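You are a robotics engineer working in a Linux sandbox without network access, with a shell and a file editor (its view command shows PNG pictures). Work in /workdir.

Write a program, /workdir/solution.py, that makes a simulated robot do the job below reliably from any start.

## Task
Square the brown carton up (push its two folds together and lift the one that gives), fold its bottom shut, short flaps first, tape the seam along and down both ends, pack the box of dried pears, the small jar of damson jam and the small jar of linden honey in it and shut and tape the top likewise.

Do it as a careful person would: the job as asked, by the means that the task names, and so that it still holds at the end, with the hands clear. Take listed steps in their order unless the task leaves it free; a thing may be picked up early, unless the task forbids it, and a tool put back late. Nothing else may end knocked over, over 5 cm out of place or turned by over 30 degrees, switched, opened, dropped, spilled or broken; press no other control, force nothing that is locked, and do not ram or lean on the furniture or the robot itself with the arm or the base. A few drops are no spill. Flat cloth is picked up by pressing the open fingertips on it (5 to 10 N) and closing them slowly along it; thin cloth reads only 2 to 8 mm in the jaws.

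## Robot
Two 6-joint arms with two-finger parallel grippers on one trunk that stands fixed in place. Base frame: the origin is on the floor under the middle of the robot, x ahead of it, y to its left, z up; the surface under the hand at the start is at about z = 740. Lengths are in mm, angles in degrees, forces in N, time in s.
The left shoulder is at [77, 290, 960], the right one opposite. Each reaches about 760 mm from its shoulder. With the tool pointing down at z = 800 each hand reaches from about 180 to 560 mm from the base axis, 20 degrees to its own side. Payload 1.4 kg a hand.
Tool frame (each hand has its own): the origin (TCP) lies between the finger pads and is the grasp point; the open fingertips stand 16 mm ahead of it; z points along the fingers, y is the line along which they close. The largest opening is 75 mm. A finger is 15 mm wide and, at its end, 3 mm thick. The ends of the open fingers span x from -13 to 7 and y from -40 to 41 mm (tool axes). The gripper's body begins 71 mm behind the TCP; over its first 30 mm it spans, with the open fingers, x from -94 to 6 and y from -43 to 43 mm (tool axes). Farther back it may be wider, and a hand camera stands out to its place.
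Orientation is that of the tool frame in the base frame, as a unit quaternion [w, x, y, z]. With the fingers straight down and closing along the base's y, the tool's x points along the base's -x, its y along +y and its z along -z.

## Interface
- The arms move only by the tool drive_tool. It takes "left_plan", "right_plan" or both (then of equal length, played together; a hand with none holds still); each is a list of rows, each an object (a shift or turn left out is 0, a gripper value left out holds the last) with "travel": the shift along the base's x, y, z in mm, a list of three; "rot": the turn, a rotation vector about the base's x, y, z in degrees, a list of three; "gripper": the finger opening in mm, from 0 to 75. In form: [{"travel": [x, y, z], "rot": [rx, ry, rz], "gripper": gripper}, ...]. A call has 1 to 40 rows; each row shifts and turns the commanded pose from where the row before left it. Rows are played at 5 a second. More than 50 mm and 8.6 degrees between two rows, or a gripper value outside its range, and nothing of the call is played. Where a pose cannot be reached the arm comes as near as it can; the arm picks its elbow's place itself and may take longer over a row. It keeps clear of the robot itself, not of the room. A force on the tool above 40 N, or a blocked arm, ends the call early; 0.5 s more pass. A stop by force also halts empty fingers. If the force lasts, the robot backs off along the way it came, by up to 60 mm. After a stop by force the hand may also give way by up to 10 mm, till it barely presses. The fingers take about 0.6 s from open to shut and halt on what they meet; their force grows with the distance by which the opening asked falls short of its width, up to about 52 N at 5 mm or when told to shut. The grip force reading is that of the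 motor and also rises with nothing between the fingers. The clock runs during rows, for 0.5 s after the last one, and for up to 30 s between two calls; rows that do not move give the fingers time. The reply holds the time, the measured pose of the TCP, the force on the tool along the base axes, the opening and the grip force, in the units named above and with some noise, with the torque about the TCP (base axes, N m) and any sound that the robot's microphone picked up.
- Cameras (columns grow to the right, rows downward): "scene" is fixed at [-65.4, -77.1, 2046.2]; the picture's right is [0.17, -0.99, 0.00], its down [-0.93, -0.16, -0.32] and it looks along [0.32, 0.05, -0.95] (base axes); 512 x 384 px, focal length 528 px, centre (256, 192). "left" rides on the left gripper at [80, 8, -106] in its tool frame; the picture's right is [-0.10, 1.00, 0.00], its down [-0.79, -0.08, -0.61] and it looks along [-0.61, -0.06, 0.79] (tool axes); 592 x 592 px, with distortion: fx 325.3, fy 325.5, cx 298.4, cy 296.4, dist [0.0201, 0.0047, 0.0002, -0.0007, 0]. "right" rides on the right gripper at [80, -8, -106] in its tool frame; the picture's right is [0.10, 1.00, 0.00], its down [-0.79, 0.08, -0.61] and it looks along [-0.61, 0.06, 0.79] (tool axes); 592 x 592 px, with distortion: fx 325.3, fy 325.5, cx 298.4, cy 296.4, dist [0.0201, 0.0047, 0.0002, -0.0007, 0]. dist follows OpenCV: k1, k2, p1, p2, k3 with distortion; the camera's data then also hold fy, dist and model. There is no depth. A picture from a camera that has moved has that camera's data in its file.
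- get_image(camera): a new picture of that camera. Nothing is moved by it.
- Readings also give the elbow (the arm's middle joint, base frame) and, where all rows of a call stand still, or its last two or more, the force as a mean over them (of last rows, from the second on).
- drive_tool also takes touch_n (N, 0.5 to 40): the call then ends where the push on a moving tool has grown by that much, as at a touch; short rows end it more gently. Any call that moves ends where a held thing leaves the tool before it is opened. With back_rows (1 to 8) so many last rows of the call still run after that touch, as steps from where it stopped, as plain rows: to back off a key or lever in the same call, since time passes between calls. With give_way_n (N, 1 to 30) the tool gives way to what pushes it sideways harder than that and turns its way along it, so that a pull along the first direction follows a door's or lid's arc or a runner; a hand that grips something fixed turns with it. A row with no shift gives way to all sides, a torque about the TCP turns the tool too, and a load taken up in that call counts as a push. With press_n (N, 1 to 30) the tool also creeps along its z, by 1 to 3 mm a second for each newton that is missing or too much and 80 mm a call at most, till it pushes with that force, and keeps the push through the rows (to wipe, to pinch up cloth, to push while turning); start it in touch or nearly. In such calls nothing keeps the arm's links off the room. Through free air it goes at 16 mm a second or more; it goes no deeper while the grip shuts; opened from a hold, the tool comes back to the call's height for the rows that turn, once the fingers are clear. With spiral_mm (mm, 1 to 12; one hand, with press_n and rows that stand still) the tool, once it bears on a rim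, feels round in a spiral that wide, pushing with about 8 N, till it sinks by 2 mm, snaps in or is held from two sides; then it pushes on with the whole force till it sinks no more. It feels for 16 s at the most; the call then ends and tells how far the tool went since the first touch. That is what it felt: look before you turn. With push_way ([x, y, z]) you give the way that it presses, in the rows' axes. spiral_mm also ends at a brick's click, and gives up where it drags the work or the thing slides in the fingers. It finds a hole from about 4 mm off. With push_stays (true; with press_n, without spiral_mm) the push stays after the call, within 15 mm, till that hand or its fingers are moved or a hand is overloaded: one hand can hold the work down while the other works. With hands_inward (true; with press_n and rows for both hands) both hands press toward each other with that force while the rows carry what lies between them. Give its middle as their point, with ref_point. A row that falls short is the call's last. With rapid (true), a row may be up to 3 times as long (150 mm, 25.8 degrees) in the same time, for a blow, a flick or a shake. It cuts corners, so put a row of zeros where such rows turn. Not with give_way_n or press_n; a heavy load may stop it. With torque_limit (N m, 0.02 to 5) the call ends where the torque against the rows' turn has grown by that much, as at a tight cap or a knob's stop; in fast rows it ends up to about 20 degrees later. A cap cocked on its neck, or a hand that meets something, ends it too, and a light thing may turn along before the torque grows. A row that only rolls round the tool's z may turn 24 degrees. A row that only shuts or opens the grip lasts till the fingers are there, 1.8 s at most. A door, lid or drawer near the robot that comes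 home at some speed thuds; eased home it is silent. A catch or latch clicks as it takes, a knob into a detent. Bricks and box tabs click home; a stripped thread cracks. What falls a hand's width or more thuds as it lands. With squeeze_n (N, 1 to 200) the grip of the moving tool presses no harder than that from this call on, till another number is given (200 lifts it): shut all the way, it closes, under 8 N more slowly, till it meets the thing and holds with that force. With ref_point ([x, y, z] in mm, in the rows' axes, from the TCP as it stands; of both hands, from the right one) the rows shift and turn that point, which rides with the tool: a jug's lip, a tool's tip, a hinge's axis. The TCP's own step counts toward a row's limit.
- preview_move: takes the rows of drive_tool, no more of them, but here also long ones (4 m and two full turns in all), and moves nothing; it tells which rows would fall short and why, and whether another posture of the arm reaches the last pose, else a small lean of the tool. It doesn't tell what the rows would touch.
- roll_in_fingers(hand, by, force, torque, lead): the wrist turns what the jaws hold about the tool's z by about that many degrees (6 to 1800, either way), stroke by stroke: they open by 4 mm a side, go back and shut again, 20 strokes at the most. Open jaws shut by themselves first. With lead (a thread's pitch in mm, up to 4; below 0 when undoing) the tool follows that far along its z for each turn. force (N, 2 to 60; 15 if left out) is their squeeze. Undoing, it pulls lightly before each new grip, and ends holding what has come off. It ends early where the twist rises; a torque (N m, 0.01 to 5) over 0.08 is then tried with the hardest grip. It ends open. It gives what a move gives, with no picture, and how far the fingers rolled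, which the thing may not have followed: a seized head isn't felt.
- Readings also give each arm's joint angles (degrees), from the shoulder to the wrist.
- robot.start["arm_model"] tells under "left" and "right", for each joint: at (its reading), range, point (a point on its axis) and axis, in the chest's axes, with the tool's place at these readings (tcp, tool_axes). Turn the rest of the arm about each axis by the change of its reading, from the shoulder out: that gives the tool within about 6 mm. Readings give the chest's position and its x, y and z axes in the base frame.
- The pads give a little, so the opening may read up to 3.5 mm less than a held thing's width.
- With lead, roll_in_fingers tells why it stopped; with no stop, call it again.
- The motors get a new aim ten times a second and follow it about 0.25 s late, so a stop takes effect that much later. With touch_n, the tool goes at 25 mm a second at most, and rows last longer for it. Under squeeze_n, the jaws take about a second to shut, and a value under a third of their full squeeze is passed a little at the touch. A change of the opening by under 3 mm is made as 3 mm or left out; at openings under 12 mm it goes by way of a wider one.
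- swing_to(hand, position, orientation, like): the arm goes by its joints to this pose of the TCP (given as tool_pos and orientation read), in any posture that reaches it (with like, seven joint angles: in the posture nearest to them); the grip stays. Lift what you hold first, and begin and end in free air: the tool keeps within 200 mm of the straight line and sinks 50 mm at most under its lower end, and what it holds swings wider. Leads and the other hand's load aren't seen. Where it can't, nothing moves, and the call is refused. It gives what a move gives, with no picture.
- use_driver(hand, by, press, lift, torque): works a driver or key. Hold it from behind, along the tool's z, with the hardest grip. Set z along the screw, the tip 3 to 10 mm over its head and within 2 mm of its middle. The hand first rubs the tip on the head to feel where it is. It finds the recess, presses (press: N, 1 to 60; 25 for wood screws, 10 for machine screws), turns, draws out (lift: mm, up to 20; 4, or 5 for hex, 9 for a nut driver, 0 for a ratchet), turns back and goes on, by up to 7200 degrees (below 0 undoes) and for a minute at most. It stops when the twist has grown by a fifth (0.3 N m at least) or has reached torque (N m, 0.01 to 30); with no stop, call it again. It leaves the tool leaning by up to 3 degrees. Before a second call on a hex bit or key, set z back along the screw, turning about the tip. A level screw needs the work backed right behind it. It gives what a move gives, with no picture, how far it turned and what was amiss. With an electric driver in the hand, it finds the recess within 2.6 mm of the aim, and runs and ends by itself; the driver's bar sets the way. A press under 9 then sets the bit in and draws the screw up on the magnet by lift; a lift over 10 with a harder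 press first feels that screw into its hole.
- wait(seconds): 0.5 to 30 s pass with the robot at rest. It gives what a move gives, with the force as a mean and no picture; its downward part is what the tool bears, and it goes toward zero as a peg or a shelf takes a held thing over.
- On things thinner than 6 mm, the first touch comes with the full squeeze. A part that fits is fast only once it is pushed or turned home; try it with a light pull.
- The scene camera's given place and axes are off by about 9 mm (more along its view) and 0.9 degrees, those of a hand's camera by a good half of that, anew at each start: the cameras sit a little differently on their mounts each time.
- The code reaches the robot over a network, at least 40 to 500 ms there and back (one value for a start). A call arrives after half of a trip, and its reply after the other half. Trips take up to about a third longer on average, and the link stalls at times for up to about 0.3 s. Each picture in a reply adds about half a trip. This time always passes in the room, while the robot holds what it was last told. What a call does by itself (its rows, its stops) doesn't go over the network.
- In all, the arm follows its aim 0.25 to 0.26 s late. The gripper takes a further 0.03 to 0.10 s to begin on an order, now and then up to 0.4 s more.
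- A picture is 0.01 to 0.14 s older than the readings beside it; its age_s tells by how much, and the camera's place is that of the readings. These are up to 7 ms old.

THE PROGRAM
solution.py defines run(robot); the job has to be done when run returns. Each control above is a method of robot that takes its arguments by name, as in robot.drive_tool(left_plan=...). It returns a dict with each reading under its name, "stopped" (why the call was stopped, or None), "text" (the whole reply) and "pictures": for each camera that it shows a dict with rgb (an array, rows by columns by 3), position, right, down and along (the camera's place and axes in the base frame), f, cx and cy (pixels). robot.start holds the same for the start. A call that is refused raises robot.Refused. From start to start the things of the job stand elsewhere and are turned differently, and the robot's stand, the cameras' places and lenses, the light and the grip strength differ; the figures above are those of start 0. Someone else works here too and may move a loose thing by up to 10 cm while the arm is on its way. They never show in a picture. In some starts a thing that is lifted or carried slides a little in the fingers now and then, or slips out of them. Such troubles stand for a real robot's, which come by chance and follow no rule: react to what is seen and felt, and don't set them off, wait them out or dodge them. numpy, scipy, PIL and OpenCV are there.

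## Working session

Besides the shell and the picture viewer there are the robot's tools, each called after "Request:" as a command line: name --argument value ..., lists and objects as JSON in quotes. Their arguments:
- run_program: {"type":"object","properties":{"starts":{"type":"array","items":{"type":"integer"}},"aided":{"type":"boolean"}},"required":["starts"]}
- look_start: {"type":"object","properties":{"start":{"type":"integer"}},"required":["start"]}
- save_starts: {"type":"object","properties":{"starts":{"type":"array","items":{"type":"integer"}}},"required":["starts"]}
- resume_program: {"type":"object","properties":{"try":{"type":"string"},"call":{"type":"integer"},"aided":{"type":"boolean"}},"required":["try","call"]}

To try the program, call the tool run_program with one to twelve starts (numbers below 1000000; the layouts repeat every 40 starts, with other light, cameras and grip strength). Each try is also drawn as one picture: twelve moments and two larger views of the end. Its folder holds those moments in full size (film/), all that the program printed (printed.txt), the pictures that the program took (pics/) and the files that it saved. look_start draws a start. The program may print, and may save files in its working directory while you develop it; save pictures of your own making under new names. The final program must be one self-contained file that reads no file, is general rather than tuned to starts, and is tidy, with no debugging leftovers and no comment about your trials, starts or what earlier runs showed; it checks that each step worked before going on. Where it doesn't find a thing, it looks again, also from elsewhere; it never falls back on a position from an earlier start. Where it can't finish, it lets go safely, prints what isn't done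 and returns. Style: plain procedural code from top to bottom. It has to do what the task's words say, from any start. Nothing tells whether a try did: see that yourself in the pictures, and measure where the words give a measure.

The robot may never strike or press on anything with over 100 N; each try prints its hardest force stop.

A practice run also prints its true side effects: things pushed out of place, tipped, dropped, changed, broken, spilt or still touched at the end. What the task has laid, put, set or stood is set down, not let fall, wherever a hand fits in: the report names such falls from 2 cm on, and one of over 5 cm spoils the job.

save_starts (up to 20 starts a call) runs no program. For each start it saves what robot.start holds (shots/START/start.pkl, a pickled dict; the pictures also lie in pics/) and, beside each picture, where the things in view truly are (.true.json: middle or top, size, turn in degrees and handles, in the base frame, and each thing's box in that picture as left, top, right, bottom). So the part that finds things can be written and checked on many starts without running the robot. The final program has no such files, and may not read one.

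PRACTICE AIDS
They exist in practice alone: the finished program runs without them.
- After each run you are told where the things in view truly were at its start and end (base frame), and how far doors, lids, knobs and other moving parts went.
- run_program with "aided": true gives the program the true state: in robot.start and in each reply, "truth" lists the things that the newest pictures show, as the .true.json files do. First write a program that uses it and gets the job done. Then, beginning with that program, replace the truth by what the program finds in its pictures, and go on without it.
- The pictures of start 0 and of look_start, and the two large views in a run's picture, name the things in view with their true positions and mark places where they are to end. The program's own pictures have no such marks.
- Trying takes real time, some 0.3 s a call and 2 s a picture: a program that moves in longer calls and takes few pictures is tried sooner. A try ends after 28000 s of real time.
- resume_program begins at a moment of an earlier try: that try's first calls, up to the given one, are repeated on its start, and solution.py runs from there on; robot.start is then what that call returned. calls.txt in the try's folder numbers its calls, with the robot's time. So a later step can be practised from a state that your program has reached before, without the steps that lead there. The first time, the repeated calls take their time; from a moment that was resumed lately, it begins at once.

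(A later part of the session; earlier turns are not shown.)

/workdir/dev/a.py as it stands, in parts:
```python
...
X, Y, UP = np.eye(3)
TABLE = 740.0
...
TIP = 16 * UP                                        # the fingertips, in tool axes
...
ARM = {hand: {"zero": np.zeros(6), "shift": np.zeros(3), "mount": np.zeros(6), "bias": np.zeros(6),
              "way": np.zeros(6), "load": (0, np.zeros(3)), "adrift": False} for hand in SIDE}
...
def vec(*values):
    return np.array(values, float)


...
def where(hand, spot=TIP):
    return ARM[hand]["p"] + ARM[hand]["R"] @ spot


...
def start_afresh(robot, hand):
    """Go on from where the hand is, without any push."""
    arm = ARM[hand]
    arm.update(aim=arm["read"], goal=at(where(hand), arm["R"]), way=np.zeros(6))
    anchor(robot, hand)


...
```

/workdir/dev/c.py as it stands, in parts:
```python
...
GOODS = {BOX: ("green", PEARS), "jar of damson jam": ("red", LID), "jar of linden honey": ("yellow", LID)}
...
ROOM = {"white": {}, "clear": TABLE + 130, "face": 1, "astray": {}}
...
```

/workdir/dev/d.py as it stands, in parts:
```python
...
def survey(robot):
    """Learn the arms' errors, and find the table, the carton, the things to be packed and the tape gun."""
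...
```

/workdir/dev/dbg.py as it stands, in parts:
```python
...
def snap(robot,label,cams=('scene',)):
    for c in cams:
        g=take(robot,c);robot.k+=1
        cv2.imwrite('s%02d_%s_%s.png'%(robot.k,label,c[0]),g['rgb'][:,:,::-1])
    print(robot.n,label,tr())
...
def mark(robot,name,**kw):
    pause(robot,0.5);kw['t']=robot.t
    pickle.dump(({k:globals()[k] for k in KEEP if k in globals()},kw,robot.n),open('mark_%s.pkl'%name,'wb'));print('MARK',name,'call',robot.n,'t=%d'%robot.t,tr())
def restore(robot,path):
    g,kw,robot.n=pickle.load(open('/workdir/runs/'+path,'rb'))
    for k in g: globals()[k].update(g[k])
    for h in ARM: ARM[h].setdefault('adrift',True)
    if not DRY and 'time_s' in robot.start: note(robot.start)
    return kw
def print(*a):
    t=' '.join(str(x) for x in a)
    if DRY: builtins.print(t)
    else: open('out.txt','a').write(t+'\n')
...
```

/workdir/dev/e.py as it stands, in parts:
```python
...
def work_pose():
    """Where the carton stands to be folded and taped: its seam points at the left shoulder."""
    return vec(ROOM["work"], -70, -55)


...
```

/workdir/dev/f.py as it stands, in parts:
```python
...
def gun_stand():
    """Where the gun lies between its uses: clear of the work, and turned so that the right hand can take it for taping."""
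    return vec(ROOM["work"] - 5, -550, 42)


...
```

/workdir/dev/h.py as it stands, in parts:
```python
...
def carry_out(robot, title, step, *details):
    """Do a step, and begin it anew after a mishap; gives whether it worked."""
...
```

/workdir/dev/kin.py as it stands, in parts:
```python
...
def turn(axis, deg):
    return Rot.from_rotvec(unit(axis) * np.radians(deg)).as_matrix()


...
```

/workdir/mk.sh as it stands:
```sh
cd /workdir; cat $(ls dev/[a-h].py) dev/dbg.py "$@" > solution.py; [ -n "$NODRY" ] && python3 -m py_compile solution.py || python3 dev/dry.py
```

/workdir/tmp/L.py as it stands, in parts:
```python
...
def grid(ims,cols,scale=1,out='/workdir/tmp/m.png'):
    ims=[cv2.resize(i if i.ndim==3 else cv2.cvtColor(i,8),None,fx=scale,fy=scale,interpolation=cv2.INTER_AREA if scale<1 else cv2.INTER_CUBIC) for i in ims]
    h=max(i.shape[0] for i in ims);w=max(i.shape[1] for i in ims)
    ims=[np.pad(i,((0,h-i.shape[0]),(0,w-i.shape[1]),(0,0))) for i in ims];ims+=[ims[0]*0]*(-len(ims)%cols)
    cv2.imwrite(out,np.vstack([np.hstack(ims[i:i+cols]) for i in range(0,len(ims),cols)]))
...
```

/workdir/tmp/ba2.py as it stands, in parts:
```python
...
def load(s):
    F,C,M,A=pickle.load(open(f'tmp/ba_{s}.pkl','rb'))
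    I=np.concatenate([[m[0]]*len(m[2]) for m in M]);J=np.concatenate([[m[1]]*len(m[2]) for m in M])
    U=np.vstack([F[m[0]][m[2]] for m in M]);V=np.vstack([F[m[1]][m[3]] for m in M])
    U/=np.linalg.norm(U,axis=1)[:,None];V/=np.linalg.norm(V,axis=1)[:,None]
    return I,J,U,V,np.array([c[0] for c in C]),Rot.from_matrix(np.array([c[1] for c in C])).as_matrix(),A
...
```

Request:
run_program --starts '[284,296]' --aided true

```text
start 284: the program ran to its end; ended at 84 s after 46 calls; force stops 0; side effects: none; picture: runs/118_start284/film.png
truly, at the start (base frame, mm): box of dried pears middle [673.0, 12.0, 770.0], turned -91.0 degrees; brown carton inside top [480.0, -132.0, 813.0], turned -105.0 degrees; small jar of damson jam middle [579.0, 44.0, 776.0], turned 55.0 degrees; small jar of linden honey middle [430.0, 24.0, 776.0], turned -134.0 degrees; brown carton back bottom flap middle [404.0, -256.0, 751.0], turned to 0.0 degrees (shut 90.0, open 0.0); brown carton front bottom flap middle [440.0, -121.0, 742.0], turned to 0.0 degrees (shut 90.0, open 0.0); brown carton left bottom flap middle [451.0, -93.0, 748.0], turned to 0.0 degrees (shut 90.0, open 0.0); brown carton back wall middle [487.0, -278.0, 751.0], turned to 178.0 degrees (shut 90.0, open 0.0); brown carton left wall middle [531.0, -114.0, 748.0], turned to 2.0 degrees (shut 90.0, open 0.0); brown carton left top flap middle [611.0, -135.0, 748.0], turned to 0.0 degrees (shut 90.0, open 0.0); brown carton back top flap middle [571.0, -300.0, 751.0], turned to 0.0 degrees (shut 90.0, open 0.0); brown carton front top flap middle [607.0, -165.0, 742.0], turned to 0.0 degrees (shut 90.0, open 0.0)
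truly, at the end (base frame, mm): brown carton middle [523.0, -143.0, 742.0], turned -105.0 degrees; box of dried pears middle [673.0, 12.0, 770.0], turned -91.0 degrees; brown carton inside top [480.0, -132.0, 813.0], turned -105.0 degrees; small jar of damson jam middle [579.0, 44.0, 776.0], turned 55.0 degrees; small jar of linden honey middle [430.0, 24.0, 776.0], turned -134.0 degrees; brown carton right bottom flap middle [400.0, -286.0, 744.0], turned to -0.0 degrees (shut 90.0, open 0.0); brown carton back bottom flap middle [404.0, -256.0, 751.0], turned to 0.0 degrees (shut 90.0, open 0.0); brown carton right wall middle [480.0, -308.0, 744.0], turned to 2.0 degrees (shut 90.0, open 0.0); brown carton back wall middle [487.0, -278.0, 751.0], turned to 178.0 degrees (shut 90.0, open 0.0); brown carton front bottom flap middle [440.0, -121.0, 742.0], turned to 0.0 degrees (shut 90.0, open 0.0); brown carton back top flap middle [571.0, -300.0, 751.0], turned to 0.0 degrees (shut 90.0, open 0.0); brown carton left bottom flap middle [451.0, -93.0, 748.0], turned to 0.0 degrees (shut 90.0, open 0.0); brown carton left wall middle [531.0, -114.0, 748.0], turned to 2.0 degrees (shut 90.0, open 0.0); red tape gun middle [554.0, -564.0, 769.0], turned 3.0 degrees; folded green t-shirt middle [527.0, 640.0, 771.0], turned -89.0 degrees; brown carton front top flap middle [607.0, -165.0, 742.0], turned to 0.0 degrees (shut 90.0, open 0.0)
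truly, parts that move: brown carton back bottom flap turns from 90 (shut) to 0 (open) degrees: 0 at the start, 0 to 0 on the way, 0 at the end; brown carton front bottom flap turns from 90 (shut) to 0 (open) degrees: 0 at the start, 0 to 0 on the way, 0 at the end; brown carton left bottom flap turns from 90 (shut) to 0 (open) degrees: 0 at the start, 0 to 0 on the way, 0 at the end; brown carton back wall turns from 90 (shut) to 0 (open) degrees: 178 at the start, 178 to 178 on the way, 178 at the end; brown carton left wall turns from 90 (shut) to 0 (open) degrees: 2 at the start, 2 to 2 on the way, 2 at the end; brown carton left top flap turns from 90 (shut) to 0 (open) degrees: 0 at the start, 0 to 0 on the way, 0 at the end; brown carton back top flap turns from 90 (shut) to 0 (open) degrees: 0 at the start, 0 to 0 on the way, 0 at the end; brown carton front top flap turns from 90 (shut) to 0 (open) degrees: 0 at the start, 0 to 0 on the way, 0 at the end

start 296: the program ran to its end; ended at 66 s after 43 calls; force stops 0; side effects: none; picture: runs/118_start296/film.png
truly, at the start (base frame, mm): box of dried pears middle [673.0, 39.0, 770.0], turned -23.0 degrees; brown carton inside top [541.0, -253.0, 813.0], turned -128.0 degrees; small jar of damson jam middle [499.0, -45.0, 776.0], turned 69.0 degrees; small jar of linden honey middle [589.0, -78.0, 776.0], turned -34.0 degrees; brown carton back bottom flap middle [422.0, -338.0, 751.0], turned to 0.0 degrees (shut 90.0, open 0.0); brown carton back wall middle [490.0, -391.0, 751.0], turned to 178.0 degrees (shut 90.0, open 0.0); brown carton front bottom flap middle [508.0, -228.0, 742.0], turned to 0.0 degrees (shut 90.0, open 0.0); folded green t-shirt middle [527.0,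 590.0, 771.0], turned -89.0 degrees; brown carton left bottom flap middle [529.0, -206.0, 748.0], turned to 0.0 degrees (shut 90.0, open 0.0); folded blue t-shirt middle [530.0, 594.0, 750.0], turned -91.0 degrees; brown carton left wall middle [594.0, -257.0, 748.0], turned to 2.0 degrees (shut 90.0, open 0.0); brown carton back top flap middle [558.0, -444.0, 751.0], turned to 0.0 degrees (shut 90.0, open 0.0)
truly, at the end (base frame, mm): box of dried pears middle [673.0, 39.0, 770.0], turned -23.0 degrees; brown carton inside top [541.0, -253.0, 813.0], turned -128.0 degrees; small jar of damson jam middle [499.0, -45.0, 776.0], turned 69.0 degrees; small jar of linden honey middle [589.0, -78.0, 776.0], turned -34.0 degrees; brown carton right bottom flap middle [406.0, -364.0, 744.0], turned to -0.0 degrees (shut 90.0, open 0.0); brown carton back bottom flap middle [422.0, -338.0, 751.0], turned to 0.0 degrees (shut 90.0, open 0.0); brown carton right wall middle [471.0, -415.0, 744.0], turned to 2.0 degrees (shut 90.0, open 0.0); brown carton back wall middle [490.0, -391.0, 751.0], turned to 178.0 degrees (shut 90.0, open 0.0); brown carton front bottom flap middle [508.0, -228.0, 742.0], turned to 0.0 degrees (shut 90.0, open 0.0); brown carton left bottom flap middle [529.0, -206.0, 748.0], turned to 0.0 degrees (shut 90.0, open 0.0); brown carton right top flap middle [536.0, -466.0, 744.0], turned to -0.0 degrees (shut 90.0, open 0.0); brown carton back top flap middle [558.0, -444.0, 751.0], turned to 0.0 degrees (shut 90.0, open 0.0); brown carton left wall middle [594.0, -257.0, 748.0], turned to 2.0 degrees (shut 90.0, open 0.0); folded green t-shirt middle [527.0, 590.0, 771.0], turned -89.0 degrees; folded blue t-shirt middle [530.0, 594.0, 750.0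], turned -91.0 degrees; brown carton front top flap middle [644.0, -334.0, 742.0], turned to 0.0 degrees (shut 90.0, open 0.0)
truly, parts that move: brown carton back bottom flap turns from 90 (shut) to 0 (open) degrees: 0 at the start, 0 to 0 on the way, 0 at the end; brown carton back wall turns from 90 (shut) to 0 (open) degrees: 178 at the start, 178 to 178 on the way, 178 at the end; brown carton front bottom flap turns from 90 (shut) to 0 (open) degrees: 0 at the start, 0 to 0 on the way, 0 at the end; brown carton left bottom flap turns from 90 (shut) to 0 (open) degrees: 0 at the start, 0 to 0 on the way, 0 at the end; brown carton left wall turns from 90 (shut) to 0 (open) degrees: 2 at the start, 2 to 2 on the way, 2 at the end; brown carton back top flap turns from 90 (shut) to 0 (open) degrees: 0 at the start, 0 to 0 on the way, 0 at the end; brown carton front top flap turns from 90 (shut) to 0 (open) degrees: 0 at the start, 0 to 0 on the way, 0 at the end; brown carton left top flap turns from 90 (shut) to 0 (open) degrees: 0 at the start, 0 to 0 on the way, 0 at the end
```

```bash
cd /workdir; cat runs/118_start*/out.txt | cut -c1-700; sed -n 716,772p runs/117_start284/calls.txt | awk '{printf "%s:%s:%s ", $1,$2,substr($4,1,2)}'
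cat > dev/x4.py <<'E'
def main(robot):
    import glob
    if robot.start['time_s']==0: survey(robot);mark(robot,'c0');print(ROOM);return
    late=robot.start['time_s']>1300
    restore(robot,sorted(glob.glob('/workdir/runs/*start%d/mark_c0.pkl'%(284 if late else 296)))[-1][14:])
    for h in ARM: start_afresh(robot,h)
    if late:
        ROOM.update({n:None for n in GOODS});ROOM.update({'gun':gun_stand(),'carton':work_pose(),('creased',True,1):1,('creased',True,-1):1})
        ROOM['clear']=TABLE+205
        print(carry_out(robot,'fold',fold,True))
    else:
        ROOM.update(zip(GOODS,(vec(416,263,-42),vec(519,285,0),vec(580,233,0))));ROOM.update({'gun':gun_stand(),'carton':vec(ROOM["work"] - 14, -78, -95),'tumbling':1})
        ROOM['clear']=TABLE+241
        print(carry_out(robot,'over',turn_over))
E
NODRY=1 ./mk.sh dev/x.py dev/x4.py
```

```text
MARK c0 call 46 t=83 C[523, -143, 742] y-105 t0
{'white': {'right': array([0.1, 0.2, 5.1], dtype=float32), 'left': array([0.1, 0.2, 5.2], dtype=float32)}, 'clear': 870.0, 'face': 1, 'astray': {}, 'near': np.float64(344.0), 'left': np.float64(364.0), 'right': -800.0, 'back': np.float64(719.9676301825892), 'gun': array([ 547.9, -558.6,    2.1]), 'flat': array([ 503.7, -207.3, -103.6]), 'box of dried pears': array([669.2,  13.2,  92.6]), 'jar of damson jam': array([575.3,  47.5,   0. ]), 'jar of linden honey': array([431.2,  24.1,   0. ]), 'home': array([ 547.9, -558.6,    2.1]), 'work': np.float64(429.0)}
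END call 46 t=83 cpu=17
MARK c0 call 43 t=66 
{'white': {'right': array([0.1, 0.1, 5.3], dtype=float32), 'left': array([0. , 0.1, 5.4], dtype=float32)}, 'clear': 870.0, 'face': 1, 'astray': {}, 'near': np.float64(340.0), 'left': np.float64(320.0), 'right': -800.0, 'back': np.float64(780.1820654546607), 'gun': array([ 650.4, -629.9,    6.1]), 'flat': array([ 524.1, -340.7, -126.1]), 'box of dried pears': array([669.5,  41.3, 155.6]), 'jar of damson jam': array([495.5, -43.8,   0. ]), 'jar of linden honey': array([585. , -75.4,   0. ]), 'home': array([ 650.4, -629.9,    6.1]), 'work': np.float64(425.0)}
END call 43 t=66 cpu=16
716:1621.2:wa 717:1623.8:dr 718:1625.7:dr 719:1627.6:dr 720:1630.7:dr 721:1632.2:wa 722:1632.5:ge 723:1633.1:ge 724:1637.9:dr 725:1639.4:dr 726:1640.8:dr 727:1642.3:dr 728:1647.8:dr 729:1651.6:wa 730:1653.2:dr 731:1656.8:dr 732:1658.9:dr 733:1660.4:dr 734:1661.8:dr 735:1668.3:dr 736:1672.1:wa 737:1674.6:dr 738:1676.5:dr 739:1679.1:dr 740:1682.6:dr 741:1684.1:dr 742:1686.3:dr 743:1687.6:dr 744:1688.8:dr 745:1690.3:dr 746:1691.6:dr 747:1693.0:dr 748:1695.1:dr 749:1698.0:dr 750:1701.8:dr 751:1703.3:dr 752:1704.8:dr 753:1706.8:dr 754:1708.1:dr 755:1709.5:dr 756:1710.8:dr 757:1712.1:dr 758:1713.3:dr 759:1714.8:dr 760:1716.7:dr 761:1718.3:dr 762:1719.6:dr 763:1726.4:wa 764:1730.3:dr 765:1734.2:dr 766:1735.8:wa 767:1736.1:ge 768:1736.7:ge 769:1739.1:dr 770:1740.6:wa 771:1741.0:ge 772:1741.5:ge 
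```

Request:
resume_program --try "117_start284" --call 720 --aided true

```text
start 284: the program ran to its end; ended at 1733 s after 47 calls; force stops 0; side effects: none; picture: runs/119_start284/film.png
truly, at the start (base frame, mm): box of dried pears middle [673.0, 12.0, 770.0], turned -91.0 degrees; brown carton inside top [480.0, -132.0, 813.0], turned -105.0 degrees; small jar of damson jam middle [579.0, 44.0, 776.0], turned 55.0 degrees; small jar of linden honey middle [430.0, 24.0, 776.0], turned -134.0 degrees; brown carton back bottom flap middle [404.0, -256.0, 751.0], turned to 0.0 degrees (shut 90.0, open 0.0); brown carton front bottom flap middle [440.0, -121.0, 742.0], turned to 0.0 degrees (shut 90.0, open 0.0); brown carton left bottom flap middle [451.0, -93.0, 748.0], turned to 0.0 degrees (shut 90.0, open 0.0); brown carton back wall middle [487.0, -278.0, 751.0], turned to 178.0 degrees (shut 90.0, open 0.0); brown carton left wall middle [531.0, -114.0, 748.0], turned to 2.0 degrees (shut 90.0, open 0.0); brown carton left top flap middle [611.0, -135.0, 748.0], turned to 0.0 degrees (shut 90.0, open 0.0); brown carton back top flap middle [571.0, -300.0, 751.0], turned to 0.0 degrees (shut 90.0, open 0.0); brown carton front top flap middle [607.0, -165.0, 742.0], turned to 0.0 degrees (shut 90.0, open 0.0)
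truly, at the end (base frame, mm): brown carton middle [365.0, -114.0, 792.0], turned 125.0 degrees; box of dried pears middle [411.0, -74.0, 773.0], turned -146.0 degrees; small jar of linden honey middle [458.0, -120.0, 783.0], turned 28.0 degrees; brown carton front top flap middle [389.0, -98.0, 865.0], turned to 52.1 degrees (shut 90.0, open 0.0); brown carton right top flap middle [386.0, -15.0, 840.0], turned to 88.7 degrees (shut 90.0, open 0.0); brown carton back top flap middle [456.0, -43.0, 865.0], turned to 52.9 degrees (shut 90.0, open 0.0); brown carton left top flap middle [459.0, -126.0, 840.0], turned to 88.6 degrees (shut 90.0, open 0.0); brown carton right wall middle [365.0, 13.0, 792.0], turned to 87.3 degrees (shut 90.0, open 0.0); brown carton back wall middle [480.0, -27.0, 792.0], turned to 92.7 degrees (shut 90.0, open 0.0); brown carton left wall middle [481.0, -154.0, 792.0], turned to 87.3 degrees (shut 90.0, open 0.0); brown carton back bottom flap middle [450.0, -47.0, 742.0], turned to 90.0 degrees (shut 90.0, open 0.0); brown carton left bottom flap middle [459.0, -126.0, 745.0], turned to 89.7 degrees (shut 90.0, open 0.0)
truly, parts that move: brown carton back bottom flap turns from 90 (shut) to 0 (open) degrees: 0 at the start, -8.6 to 90.3 on the way, 90 at the end; brown carton front bottom flap turns from 90 (shut) to 0 (open) degrees: 0 at the start, -1.8 to 90.3 on the way, 90 at the end; brown carton left bottom flap turns from 90 (shut) to 0 (open) degrees: 0 at the start, -1.4 to 110.8 on the way, 89.7 at the end; brown carton back wall turns from 90 (shut) to 0 (open) degrees: 178 at the start, 45 to 178 on the way, 92.7 at the end; brown carton left wall turns from 90 (shut) to 0 (open) degrees: 2 at the start, 2 to 135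 on the way, 87.3 at the end; brown carton left top flap turns from 90 (shut) to 0 (open) degrees: 0 at the start, 0 to 106.1 on the way, 88.6 at the end; brown carton back top flap turns from 90 (shut) to 0 (open) degrees: 0 at the start, -1 to 90.3 on the way, 52.9 at the end; brown carton front top flap turns from 90 (shut) to 0 (open) degrees: 0 at the start, -1.7 to 90.3 on the way, 52.1 at the end
```

```bash
cd /workdir; cat runs/119_start284/out.txt | cut -c1-220; python3 - <<'E'
import pickle
L=pickle.load(open('runs/119_start284/log.pkl','rb'))
print(' '.join('%d:%.1f:%s'%(n+674,r.get('time_s',0),k[:2]) for n,k,r,a in L))
E
sed -n 700,722p runs/117_start284/calls.txt | awk '{printf "%s:%s:%s ", $1,$2,substr($4,1,2)}'
```

```text
52 standing [421 -67 -53  90] 0.92 err [-0.   3.8  1.8] 
55 shorts L e0,1,1 F1,-2,6 g72 R e6,-3,0 F1,-1,6 g0 C[364, -115, 792] y125 t90 lt106 rt108 lw87
60 rolled L e2,3,-1 F1,2,6 g3 R e2,0,-3 F-2,1,1 g0 C[366, -113, 792] y124 t90 Kt46 lt100 rt88 lw87
66 out L e-3,1,1 F0,0,1 g0 R e2,-1,-1 F-1,1,2 g0 C[365, -114, 792] y125 t90 Kt24 lt99 rt88 lw87
73 pushed 6.5 L e1,4,-2 F1,0,7 g0 R e2,-1,-1 F-1,1,1 g0 C[365, -114, 792] y125 t90 Kt85 lt98 rt89 lw87
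74 left shut L e1,3,-3 F0,0,15 g0 R e2,-1,-1 F0,1,1 g0 C[365, -114, 792] y125 t90 Kt90 lt98 rt90 lw87
77 beside L e1,3,-3 F0,1,17 g0 R e1,0,0 F-1,-2,-2 g0 C[365, -114, 792] y125 t90 Kt90 lt90 rt90 lw87
86 pushed 7.2 L e1,3,-4 F0,1,17 g0 R e5,2,0 F2,1,6 g0 C[365, -114, 792] y125 t90 Kt90 ft81 lt90 rt90 lw87
87 right shut L e1,3,-3 F1,1,16 g0 R e2,0,-4 F3,2,8 g0 C[365, -114, 792] y125 t90 Kt90 ft90 lt90 rt90 lw87
93 standing [422 -67 -54  90] 0.94 err [-0.1  3.7  1.3] 
93 flaps [54 54] L e-1,1,-1 F-4,0,-2 g75 R e4,-2,2 F0,-1,-2 g75 C[365, -114, 792] y125 t90 Kt52 ft52 lt88 rt88 lw87
True
END call 93 t=1731 cpu=2
721:1631.7:sw 722:1632.8:sw 723:1634.4:dr 724:1635.9:wa 725:0.0:ge 726:0.0:ge 727:1641.6:dr 728:1643.1:dr 729:1648.6:dr 730:1652.4:wa 731:1653.7:dr 732:1657.3:dr 733:1659.4:dr 734:1665.9:dr 735:1669.7:wa 736:1672.2:dr 737:1674.0:dr 738:1676.7:dr 739:1680.1:dr 740:1681.5:dr 741:1684.0:dr 742:1685.2:dr 743:1686.5:dr 744:1687.8:dr 745:1689.0:dr 746:1690.3:dr 747:1691.6:dr 748:1693.2:dr 749:1695.9:dr 750:1699.8:dr 751:1701.2:dr 752:1703.3:dr 753:1704.8:dr 754:1706.0:dr 755:1707.3:dr 756:1708.5:dr 757:1709.8:dr 758:1711.2:dr 759:1712.7:dr 760:1714.2:dr 761:1715.5:dr 762:1722.4:wa 763:1726.2:dr 764:1730.1:dr 765:1731.7:wa 766:0.0:ge 767:0.0:ge
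700:1586.2:dr 701:1588.1:dr 702:1589.9:dr 703:1593.0:dr 704:1594.5:wa 705:1594.9:ge 706:1595.4:ge 707:1600.1:dr 708:1601.5:dr 709:1603.0:dr 710:1605.3:dr 711:1606.7:dr 712:1608.2:dr 713:1609.6:dr 714:1611.7:dr 715:1616.3:dr 716:1621.2:wa 717:1623.8:dr 718:1625.7:dr 719:1627.6:dr 720:1630.7:dr 721:1632.2:wa 722:1632.5:ge 
```

```bash
cd /workdir; python3 - <<'E'
s=open('dev/x4.py').read()
s=s.replace("        print(carry_out(robot,'fold',fold,True))","        ROOM['begun',True]=1;print(carry_out(robot,'fold',fold,True))")
open('dev/x4.py','w').write(s)
E
NODRY=1 ./mk.sh dev/x.py dev/x4.py; grep -n -A42 "^def find_standing" dev/c.py
```

```text
318:def find_standing(views, guess, flaps, upright):
319-    """The pose of the standing carton, from guesses of it and of its upper flaps' angles; packed goods hide some card."""
320-    def shape(x):
321-        return on_table(standing_solids(x[4:].clip(-40, 90), upright, x[3]), x)
322-
323-    views, shear = [against_table(view) for view in views], 0 if upright else 4
324-    least = 0.85 - 0.08 * min(2, sum(("carried", name) in ROOM for name in GOODS))
325-    best, pose = least, None
326-    for aside in (0, -50, 50):
327-        x = (*guess[:2], guess[2] + aside, 90, *flaps)
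328-        for steps in ((12, 12, 5, shear, 0, 0, 0, 0), (0, 0, 0, 0, 10, 10, 10, 10), (3, 3, 2, shear, 0, 0, 0, 0)):
329-            x, share = fit(views, "card", shape, x, steps)
330-        dbg_fit('standing',x,share)
331-        if 66 < x[3] < 100 and share > best + 0.03 * (aside != 0):
332-            best, pose = share, x[:3]
333-        if best > least + 0.05:
334-            break
335-    return pose
336-
337-
338-def find_tumbled(views, guess):
339-    """The pose of the carton with one end taped shut, and how many quarter turns toward the robot would set it upright."""
340-    def shape(x):
341-        return on_table([block((-103.5, 103.5), (-x[3] / 2, x[3] / 2), (0, 322 - x[3]))], x)
342-
343-    x, share = fit([against_table(view) for view in views], "card", shape, (*guess, 161), (12, 12, 5, 12))
344-    dbg_fit('tumbled',x,share)
345-    if share < 0.85:
346-        return None
347-    if x[3] < 163:
348-        return x[:3], 2 if tape_seen(views, x, vec(0, 0, 175), Y).sum() > 4 else 0
349-    return x[:3], 1 if tape_seen(views, x, vec(0, -87, 73), UP).sum() > 4 else -1
350-
351-
352-def flap_angles(views, pose, hinge):
353-    """How far the right and the left long flap are folded in: the angles at which their rims lie on edges in the views."""
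354-    angles = np.arange(-20, 93, 2)
355-    rim = np.vstack([block(range(-90, 91, 10), (2,), (70,)), block((-98, 98), (2,), range(30, 70, 8))])
356-    rims = np.array([on_table([rim * (1, side, 1) @ turn(X, -side * angle) + (0, 70 * side, hinge) for angle in angles], pose) for side in (-1, 1)])
357-    score = 0
358-    for view in views:
359-        edges = cv2.dilate(np.hypot(*np.gradient(hues(view)[..., 2])), np.ones((3, 3)))
360-        values, shown = sample(view, ramp(edges, 0.015, 0.05), rims)
```

Request:
resume_program --try "117_start284" --call 765 --aided true

```text
start 284: the program ran to its end; ended at 1821 s after 58 calls; force stops 0; side effects: none; picture: runs/120_start284/film.png
truly, at the start (base frame, mm): box of dried pears middle [673.0, 12.0, 770.0], turned -91.0 degrees; brown carton inside top [480.0, -132.0, 813.0], turned -105.0 degrees; small jar of damson jam middle [579.0, 44.0, 776.0], turned 55.0 degrees; small jar of linden honey middle [430.0, 24.0, 776.0], turned -134.0 degrees; brown carton back bottom flap middle [404.0, -256.0, 751.0], turned to 0.0 degrees (shut 90.0, open 0.0); brown carton front bottom flap middle [440.0, -121.0, 742.0], turned to 0.0 degrees (shut 90.0, open 0.0); brown carton left bottom flap middle [451.0, -93.0, 748.0], turned to 0.0 degrees (shut 90.0, open 0.0); brown carton back wall middle [487.0, -278.0, 751.0], turned to 178.0 degrees (shut 90.0, open 0.0); brown carton left wall middle [531.0, -114.0, 748.0], turned to 2.0 degrees (shut 90.0, open 0.0); brown carton left top flap middle [611.0, -135.0, 748.0], turned to 0.0 degrees (shut 90.0, open 0.0); brown carton back top flap middle [571.0, -300.0, 751.0], turned to 0.0 degrees (shut 90.0, open 0.0); brown carton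 front top flap middle [607.0, -165.0, 742.0], turned to 0.0 degrees (shut 90.0, open 0.0)
truly, at the end (base frame, mm): brown carton middle [437.0, -129.0, 792.0], turned -179.0 degrees; box of dried pears middle [433.0, -69.0, 773.0], turned -94.0 degrees; small jar of linden honey middle [498.0, -55.0, 783.0], turned 81.0 degrees; brown carton front top flap middle [437.0, -125.0, 878.0], turned to 7.9 degrees (shut 90.0, open 0.0); brown carton right top flap middle [370.0, -59.0, 845.0], turned to 80.9 degrees (shut 90.0, open 0.0); red tape gun middle [436.0, -559.0, 769.0], turned 40.0 degrees; brown carton right wall middle [335.0, -59.0, 792.0], turned to 90.3 degrees (shut 90.0, open 0.0); brown carton front bottom flap middle [437.0, -94.0, 742.0], turned to 90.0 degrees (shut 90.0, open 0.0); brown carton back top flap middle [437.0, 1.0, 876.0], turned to 21.3 degrees (shut 90.0, open 0.0); brown carton left top flap middle [503.0, -56.0, 844.0], turned to 82.6 degrees (shut 90.0, open 0.0); brown carton back wall middle [436.0, 14.0, 792.0], turned to 89.7 degrees (shut 90.0, open 0.0); brown carton back bottom flap middle [437.0, -21.0, 742.0], turned to 90.0 degrees (shut 90.0, open 0.0); brown carton left bottom flap middle [503.0, -56.0, 745.0], turned to 89.7 degrees (shut 90.0, open 0.0)
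truly, parts that move: brown carton back bottom flap turns from 90 (shut) to 0 (open) degrees: 0 at the start, 0 to 90 on the way, 90 at the end; brown carton front bottom flap turns from 90 (shut) to 0 (open) degrees: 0 at the start, 0 to 90 on the way, 90 at the end; brown carton left bottom flap turns from 90 (shut) to 0 (open) degrees: 0 at the start, 0 to 89.7 on the way, 89.7 at the end; brown carton back wall turns from 90 (shut) to 0 (open) degrees: 178 at the start, 89.7 to 178 on the way, 89.7 at the end; brown carton left wall turns from 90 (shut) to 0 (open) degrees: 2 at the start, 2 to 90.3 on the way, 90.3 at the end; brown carton left top flap turns from 90 (shut) to 0 (open) degrees: 0 at the start, 0 to 100.9 on the way, 82.6 at the end; brown carton back top flap turns from 90 (shut) to 0 (open) degrees: 0 at the start, 0 to 45.4 on the way, 21.3 at the end; brown carton front top flap turns from 90 (shut) to 0 (open) degrees: 0 at the start, -1.5 to 20.4 on the way, 7.9 at the end
```

```bash
cd /workdir; cat runs/120_start284/out.txt | cut -c1-220
```

```text
52 standing [435 -64 -70  90] 0.81 err [ -1.4  -6.1 -71. ] C[437, -129, 792] y-179 t90 Kt21 ft7 lt82 rt80 lw90
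52 standing [421 -80 -91  90] 0.81 err [-15.4 -22.3  88.2] C[437, -129, 792] y-179 t90 Kt21 ft7 lt82 rt80 lw90
52 standing [432 -52   1  90] 0.94 err [-4.7  5.2 -0.4] 
52 flaps [ 8 24] L e-1,1,1 F-5,1,-2 g75 R e-1,1,0 F-3,-1,-2 g75 C[437, -129, 792] y-179 t90 Kt21 ft7 lt82 rt80 lw90
56 standing [430 -53   1  90] 0.94 err [-6.4  4.4 -0.1] 
Trouble in fold: the right hand finds no way to its work.
56 fold line 1666 shift_carton line 1461 first_fit line 880 L e1,4,-1 F4,-1,1 g75 R e-2,1,-1 F-2,-2,-2 g75 C[437, -129, 792] y-179 t90 Kt21 ft7 lt82 rt80 lw90
66 standing [432 -53   1  90] 0.94 err [-4.4  4.6 -0.5] 
66 flaps [ 8 24] L e-3,1,0 F-4,0,-3 g75 R e-3,4,-1 F-2,-2,-3 g75 C[437, -129, 792] y-179 t90 Kt21 ft7 lt82 rt80 lw90
70 standing [434 -54   1  90] 0.94 err [-2.4  3.3  0. ] 
Trouble in fold: the right hand finds no way to its work.
70 fold line 1666 shift_carton line 1461 first_fit line 880 L e-2,-1,1 F-5,1,-1 g75 R e-2,4,0 F-2,-1,-2 g75 C[437, -129, 792] y-179 t90 Kt21 ft7 lt82 rt80 lw90
80 standing [432 -53   1  90] 0.94 err [-4.2  4.2 -0.1] 
80 flaps [ 8 24] L e-4,0,-2 F-5,1,-3 g75 R e0,3,-1 F-1,-1,-2 g75 C[437, -129, 792] y-179 t90 Kt21 ft7 lt82 rt80 lw90
84 standing [435 -54   1  90] 0.93 err [-1.   3.7  0.2] 
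Trouble in fold: the right hand finds no way to its work.
84 fold line 1666 shift_carton line 1461 first_fit line 880 L e-9,0,-2 F5,0,3 g75 R e-1,2,-2 F3,1,1 g75 C[437, -129, 792] y-179 t90 Kt21 ft7 lt82 rt80 lw90
94 standing [433 -54   1  90] 0.94 err [-3.4  3.6 -0.2] 
94 flaps [ 8 22] L e-1,0,0 F-4,1,-2 g75 R e-2,3,1 F-3,-2,-3 g75 C[437, -129, 792] y-179 t90 Kt21 ft7 lt82 rt80 lw90
98 standing [433 -54   1  90] 0.94 err [-3.7  3.1  0.3] 
Trouble in fold: the right hand finds no way to its work.
98 fold line 1666 shift_carton line 1461 first_fit line 880 L e-4,1,-3 F5,0,2 g75 R e-1,2,1 F3,1,1 g75 C[437, -129, 792] y-179 t90 Kt21 ft7 lt82 rt80 lw90
False
END call 104 t=1820 cpu=7
```

```bash
cd /workdir; cat > dev/x6.py <<'E'
def main(robot):
    import glob
    restore(robot,sorted(glob.glob('/workdir/runs/*start284/mark_c0.pkl'))[-1][14:])
    snap(robot,'a',('scene','left','right'))
    for h in ARM: print(h,turn(UP,55)@(where(h)-vec(421,-69,TABLE+105)),ARM[h]['force'],ARM[h]['gap'])
E
NODRY=1 ./mk.sh dev/x.py dev/x6.py
```

```text
(no output)
```

Request:
resume_program --try "117_start284" --call 742 --aided true

```text
start 284: the program ran to its end; ended at 1687 s after 1 calls; force stops 0; side effects: parcel left top is still touched; parcel back top is still touched; picture: runs/121_start284/film.png
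truly, at the start (base frame, mm): box of dried pears middle [673.0, 12.0, 770.0], turned -91.0 degrees; brown carton inside top [480.0, -132.0, 813.0], turned -105.0 degrees; small jar of damson jam middle [579.0, 44.0, 776.0], turned 55.0 degrees; small jar of linden honey middle [430.0, 24.0, 776.0], turned -134.0 degrees; brown carton back bottom flap middle [404.0, -256.0, 751.0], turned to 0.0 degrees (shut 90.0, open 0.0); brown carton front bottom flap middle [440.0, -121.0, 742.0], turned to 0.0 degrees (shut 90.0, open 0.0); brown carton left bottom flap middle [451.0, -93.0, 748.0], turned to 0.0 degrees (shut 90.0, open 0.0); brown carton back wall middle [487.0, -278.0, 751.0], turned to 178.0 degrees (shut 90.0, open 0.0); brown carton left wall middle [531.0, -114.0, 748.0], turned to 2.0 degrees (shut 90.0, open 0.0); brown carton left top flap middle [611.0, -135.0, 748.0], turned to 0.0 degrees (shut 90.0, open 0.0); brown carton back top flap middle [571.0, -300.0, 751.0], turned to 0.0 degrees (shut 90.0, open 0.0); brown carton front top flap middle [607.0, -165.0, 742.0], turned to 0.0 degrees (shut 90.0, open 0.0)
truly, at the end (base frame, mm): brown carton middle [364.0, -114.0, 792.0], turned 129.0 degrees; box of dried pears middle [409.0, -73.0, 773.0], turned -145.0 degrees; brown carton left top flap middle [462.0, -120.0, 838.0], turned to 92.1 degrees (shut 90.0, open 0.0); brown carton back top flap middle [466.0, -33.0, 876.0], turned to 22.3 degrees (shut 90.0, open 0.0); brown carton left wall middle [485.0, -148.0, 792.0], turned to 90.2 degrees (shut 90.0, open 0.0); brown carton right top flap middle [378.0, -17.0, 845.0], turned to 81.2 degrees (shut 90.0, open 0.0); brown carton front top flap middle [364.0, -115.0, 879.0],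 turned to -1.4 degrees (shut 90.0, open 0.0); brown carton left bottom flap middle [462.0, -120.0, 745.0], turned to 89.7 degrees (shut 90.0, open 0.0); brown carton front bottom flap middle [392.0, -91.0, 742.0], turned to 90.0 degrees (shut 90.0, open 0.0); brown carton back wall middle [476.0, -24.0, 792.0], turned to 89.7 degrees (shut 90.0, open 0.0); brown carton right wall middle [356.0, 10.0, 792.0], turned to 90.2 degrees (shut 90.0, open 0.0); brown carton back bottom flap middle [449.0, -47.0, 742.0], turned to 90.0 degrees (shut 90.0, open 0.0); brown carton right bottom flap middle [378.0, -18.0, 745.0], turned to 89.7 degrees (shut 90.0, open 0.0); carton leaflet middle [832.0, -159.0, 873.0], turned -93.0 degrees; red tape gun middle [436.0, -559.0, 769.0], turned 40.0 degrees
truly, parts that move: brown carton back bottom flap turns from 90 (shut) to 0 (open) degrees: 0 at the start, 0 to 90 on the way, 90 at the end; brown carton front bottom flap turns from 90 (shut) to 0 (open) degrees: 0 at the start, 0 to 90 on the way, 90 at the end; brown carton left bottom flap turns from 90 (shut) to 0 (open) degrees: 0 at the start, 0 to 89.7 on the way, 89.7 at the end; brown carton back wall turns from 90 (shut) to 0 (open) degrees: 178 at the start, 89.7 to 178 on the way, 89.7 at the end; brown carton left wall turns from 90 (shut) to 0 (open) degrees: 2 at the start, 2 to 90.2 on the way, 90.2 at the end; brown carton left top flap turns from 90 (shut) to 0 (open) degrees: 0 at the start, 0 to 100.9 on the way, 92.1 at the end; brown carton back top flap turns from 90 (shut) to 0 (open) degrees: 0 at the start, 0 to 45.4 on the way, 22.3 at the end; brown carton front top flap turns from 90 (shut) to 0 (open) degrees: 0 at the start, -1.5 to 0 on the way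, -1.4 at the end
```

```bash
cd /workdir; cat runs/121_start284/out.txt | cut -c1-220; ls runs/121_start284
```

```text
run line 2156 main line 2228 snap line 2131 take line 2123 take line 386 KeyError('scene')
END call 47 t=0 cpu=0
calls.txt
film
film.png
log.pkl
out.txt
pics
printed.txt
rooms.pkl
shots.pkl
solution.py
```

```bash
cd /workdir; cat > dev/x6.py <<'E'
def main(robot):
    import glob
    restore(robot,sorted(glob.glob('/workdir/runs/*start284/mark_c0.pkl'))[-1][14:])
    snap(robot,'a',('left','right'))
    for h in ARM: print(h,turn(UP,55)@(where(h)-vec(421,-69,TABLE+105)),ARM[h]['force'],ARM[h]['gap'])
E
NODRY=1 ./mk.sh dev/x.py dev/x6.py
```

```text
(no output)
```

Request:
resume_program --try "117_start284" --call 734 --aided true

```text
start 284: the program ran to its end; ended at 1663 s after 2 calls; force stops 0; side effects: parcel left top is still touched; picture: runs/122_start284/film.png
truly, at the start (base frame, mm): box of dried pears middle [673.0, 12.0, 770.0], turned -91.0 degrees; brown carton inside top [480.0, -132.0, 813.0], turned -105.0 degrees; small jar of damson jam middle [579.0, 44.0, 776.0], turned 55.0 degrees; small jar of linden honey middle [430.0, 24.0, 776.0], turned -134.0 degrees; brown carton back bottom flap middle [404.0, -256.0, 751.0], turned to 0.0 degrees (shut 90.0, open 0.0); brown carton front bottom flap middle [440.0, -121.0, 742.0], turned to 0.0 degrees (shut 90.0, open 0.0); brown carton left bottom flap middle [451.0, -93.0, 748.0], turned to 0.0 degrees (shut 90.0, open 0.0); brown carton back wall middle [487.0, -278.0, 751.0], turned to 178.0 degrees (shut 90.0, open 0.0); brown carton left wall middle [531.0, -114.0, 748.0], turned to 2.0 degrees (shut 90.0, open 0.0); brown carton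 left top flap middle [611.0, -135.0, 748.0], turned to 0.0 degrees (shut 90.0, open 0.0); brown carton back top flap middle [571.0, -300.0, 751.0], turned to 0.0 degrees (shut 90.0, open 0.0); brown carton front top flap middle [607.0, -165.0, 742.0], turned to 0.0 degrees (shut 90.0, open 0.0)
truly, at the end (base frame, mm): brown carton middle [365.0, -115.0, 792.0], turned 125.0 degrees; box of dried pears middle [410.0, -75.0, 773.0], turned -145.0 degrees; brown carton left top flap middle [458.0, -126.0, 836.0], turned to 95.0 degrees (shut 90.0, open 0.0); brown carton left wall middle [480.0, -154.0, 792.0], turned to 87.2 degrees (shut 90.0, open 0.0); brown carton front top flap middle [364.0, -116.0, 879.0], turned to -1.5 degrees (shut 90.0, open 0.0); brown carton back top flap middle [478.0, -27.0, 879.0], turned to 0.3 degrees (shut 90.0, open 0.0); brown carton right top flap middle [381.0, -12.0, 857.0], turned to 59.2 degrees (shut 90.0, open 0.0); brown carton left bottom flap middle [458.0, -126.0, 745.0], turned to 89.7 degrees (shut 90.0, open 0.0); brown carton front bottom flap middle [394.0, -95.0, 742.0], turned to 90.0 degrees (shut 90.0, open 0.0); brown carton back wall middle [478.0, -27.0, 792.0], turned to 92.8 degrees (shut 90.0, open 0.0); brown carton right wall middle [362.0, 12.0, 792.0], turned to 87.2 degrees (shut 90.0, open 0.0); brown carton back bottom flap middle [449.0, -48.0, 742.0], turned to 90.0 degrees (shut 90.0, open 0.0); brown carton right bottom flap middle [384.0, -16.0, 745.0], turned to 89.7 degrees (shut 90.0, open 0.0); carton leaflet middle [832.0, -159.0, 873.0], turned -93.0 degrees; red tape gun middle [436.0, -559.0, 769.0], turned 40.0 degrees
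truly, parts that move: brown carton back bottom flap turns from 90 (shut) to 0 (open) degrees: 0 at the start, 0 to 90 on the way, 90 at the end; brown carton front bottom flap turns from 90 (shut) to 0 (open) degrees: 0 at the start, 0 to 90 on the way, 90 at the end; brown carton left bottom flap turns from 90 (shut) to 0 (open) degrees: 0 at the start, 0 to 89.7 on the way, 89.7 at the end; brown carton back wall turns from 90 (shut) to 0 (open) degrees: 178 at the start, 92.8 to 178 on the way, 92.8 at the end; brown carton left wall turns from 90 (shut) to 0 (open) degrees: 2 at the start, 2 to 87.2 on the way, 87.2 at the end; brown carton left top flap turns from 90 (shut) to 0 (open) degrees: 0 at the start, 0 to 100.9 on the way, 95 at the end; brown carton back top flap turns from 90 (shut) to 0 (open) degrees: 0 at the start, 0 to 1 on the way, 0.3 at the end; brown carton front top flap turns from 90 (shut) to 0 (open) degrees: 0 at the start, -1.5 to 0 on the way, -1.5 at the end
```

```bash
cd /workdir; cat runs/122_start284/out.txt | cut -c1-220; cd tmp; python3 - <<'E'
from L import *
fs=sorted(glob.glob('/workdir/runs/122_start284/s0*.png'))+sorted(glob.glob('/workdir/runs/122_start284/film/*.png'))[-1:]
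grid([cv2.imread(f) for f in fs],3,0.8)
E
```

```text
48 a C[365, -115, 792] y125 t90 lt95 rt59 lw87
left [-71.9  80.   49.8] [ 0.4 -0.8  2.8] 49.6
right [ 57.2 -11.1  -8.6] [-2.6  1.7  1.2] 0.0
END call 48 t=0 cpu=0
```

View /workdir/tmp/m.png

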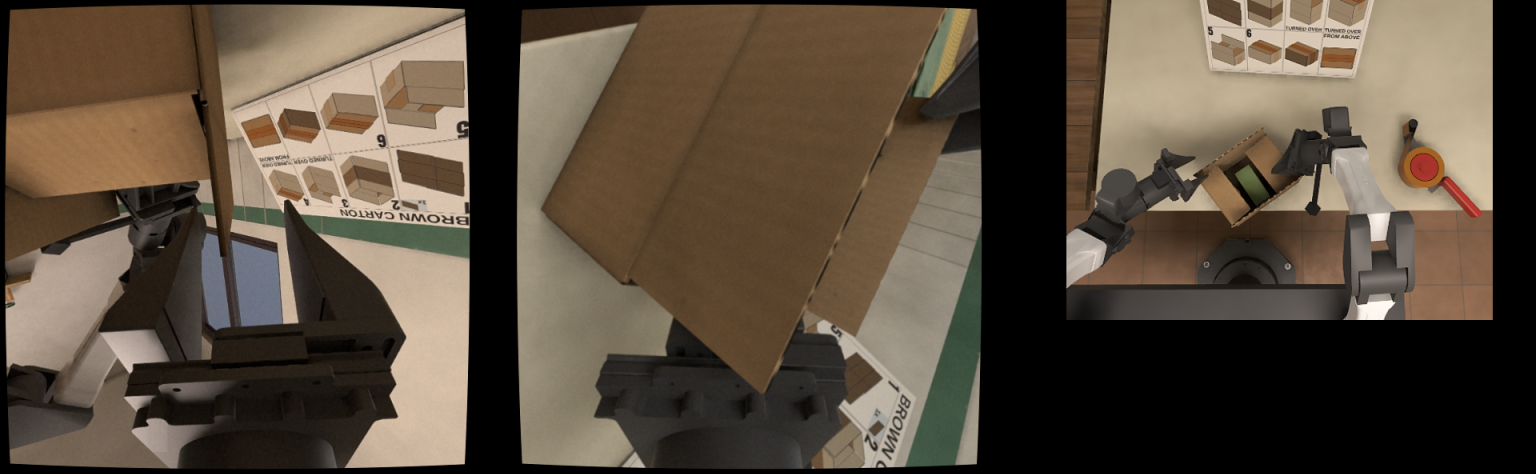

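Request:
resume_program --try "117_start284" --call 736 --aided true

```text
start 284: the program ran to its end; ended at 1673 s after 2 calls; force stops 0; side effects: parcel left top is still touched; parcel back top is still touched; picture: runs/123_start284/film.png
truly, at the start (base frame, mm): box of dried pears middle [673.0, 12.0, 770.0], turned -91.0 degrees; brown carton inside top [480.0, -132.0, 813.0], turned -105.0 degrees; small jar of damson jam middle [579.0, 44.0, 776.0], turned 55.0 degrees; small jar of linden honey middle [430.0, 24.0, 776.0], turned -134.0 degrees; brown carton back bottom flap middle [404.0, -256.0, 751.0], turned to 0.0 degrees (shut 90.0, open 0.0); brown carton front bottom flap middle [440.0, -121.0, 742.0], turned to 0.0 degrees (shut 90.0, open 0.0); brown carton left bottom flap middle [451.0, -93.0, 748.0], turned to 0.0 degrees (shut 90.0, open 0.0); brown carton back wall middle [487.0, -278.0, 751.0], turned to 178.0 degrees (shut 90.0, open 0.0); brown carton left wall middle [531.0, -114.0, 748.0], turned to 2.0 degrees (shut 90.0, open 0.0); brown carton left top flap middle [611.0, -135.0, 748.0], turned to 0.0 degrees (shut 90.0, open 0.0); brown carton back top flap middle [571.0, -300.0, 751.0], turned to 0.0 degrees (shut 90.0, open 0.0); brown carton front top flap middle [607.0, -165.0, 742.0], turned to 0.0 degrees (shut 90.0, open 0.0)
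truly, at the end (base frame, mm): brown carton middle [365.0, -114.0, 792.0], turned 128.0 degrees; box of dried pears middle [410.0, -74.0, 773.0], turned -146.0 degrees; brown carton left top flap middle [463.0, -121.0, 837.0], turned to 93.9 degrees (shut 90.0, open 0.0); brown carton right top flap middle [380.0, -18.0, 842.0], turned to 86.0 degrees (shut 90.0, open 0.0); brown carton left wall middle [485.0, -149.0, 792.0], turned to 90.2 degrees (shut 90.0, open 0.0); brown carton back top flap middle [458.0, -41.0, 868.0], turned to 45.6 degrees (shut 90.0, open 0.0); brown carton front top flap middle [364.0, -114.0, 879.0], turned to -1.4 degrees (shut 90.0, open 0.0); brown carton right wall middle [358.0, 11.0, 792.0], turned to 90.2 degrees (shut 90.0, open 0.0); brown carton back wall middle [478.0, -25.0, 792.0], turned to 89.8 degrees (shut 90.0, open 0.0); brown carton left bottom flap middle [463.0, -121.0, 745.0], turned to 89.7 degrees (shut 90.0, open 0.0); brown carton right bottom flap middle [380.0, -18.0, 745.0], turned to 89.7 degrees (shut 90.0, open 0.0); brown carton front bottom flap middle [393.0, -92.0, 742.0], turned to 90.0 degrees (shut 90.0, open 0.0); brown carton back bottom flap middle [450.0, -47.0, 742.0], turned to 90.0 degrees (shut 90.0, open 0.0); carton leaflet middle [832.0, -159.0, 873.0], turned -93.0 degrees; red tape gun middle [436.0, -559.0, 769.0], turned 40.0 degrees
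truly, parts that move: brown carton back bottom flap turns from 90 (shut) to 0 (open) degrees: 0 at the start, 0 to 90 on the way, 90 at the end; brown carton front bottom flap turns from 90 (shut) to 0 (open) degrees: 0 at the start, 0 to 90 on the way, 90 at the end; brown carton left bottom flap turns from 90 (shut) to 0 (open) degrees: 0 at the start, 0 to 89.7 on the way, 89.7 at the end; brown carton back wall turns from 90 (shut) to 0 (open) degrees: 178 at the start, 89.7 to 178 on the way, 89.8 at the end; brown carton left wall turns from 90 (shut) to 0 (open) degrees: 2 at the start, 2 to 90.2 on the way, 90.2 at the end; brown carton left top flap turns from 90 (shut) to 0 (open) degrees: 0 at the start, 0 to 95.1 on the way, 93.9 at the end; brown carton back top flap turns from 90 (shut) to 0 (open) degrees: 0 at the start, 0 to 45.6 on the way, 45.6 at the end; brown carton front top flap turns from 90 (shut) to 0 (open) degrees: 0 at the start, -1.5 to 0 on the way, -1.4 at the end
```

```bash
cd /workdir; cat runs/123_start284/out.txt | cut -c1-220; cd tmp; python3 - <<'E'
from L import *
fs=sorted(glob.glob('/workdir/runs/123_start284/s0*.png'))[:1]+sorted(glob.glob('/workdir/runs/123_start284/film/*.png'))[-1:]
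grid([cv2.imread(f) for f in fs],2,1)
L_=pickle.load(open('/workdir/runs/119_start284/log.pkl','rb'))
for n,k,r,a in L_:
    if 55<=n<=68 and 'left_tool_pos' in r: print(n+674,k,turn(UP,55)@(a['left']['p']+a['left']['R']@TIP-vec(421,-69,TABLE+105)),a['left']['force'],a['left']['gap'])
E
```

```text
48 a C[365, -114, 792] y128 t90 Kt45 lt93 rt86 lw90
left [-70.1  56.1   3.2] [ 3.6 -2.4  5.5] 3.4
right [ 58.8 -10.9  -8.1] [-2.3  1.6  1.3] 0.0
END call 48 t=0 cpu=0
729 drive_tool [-127.8   -3.1   46.9] [ 0.9 -1.   0.3] 71.6
730 wait [-48.1   0.6 -15.1] [ 1.3 -1.7  5.5] 71.6
731 drive_tool [-47.5  -0.1 -15. ] [ 0.2 -1.1  4.4] 71.6
732 drive_tool [-53.6  -0.1 -11.2] [ 2.4 -3.6  1.2] 71.6
733 drive_tool [-74.9  81.4  88.1] [ 0.3 -0.8  2.8] 49.6
734 drive_tool [-72.4  80.2  51.9] [-0.2 -0.8  1.9] 49.6
735 wait [-73.1  66.6   3.9] [0.6 2.5 6.3] 3.4
736 drive_tool [-73.   66.3   3.8] [2.  1.8 5.5] 3.4
737 drive_tool [-73.9  68.7   5.8] [ 1.5  0.3 -2.9] 3.1
738 drive_tool [-69.9  66.7  11.8] [-0.5  0.6 -3.2] 24.2
739 drive_tool [-67.   29.   96.7] [ 0.6  0.5 -2.2] 24.2
740 drive_tool [-55.5  78.8  94.9] [-5.4  0.9 -0.9] 0.0
741 drive_tool [-58.2  76.5  57.2] [ 0.  -0.5  1.2] 0.0
742 drive_tool [-58.1  49.5  45.6] [5.9 0.1 0.4] 0.0
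```

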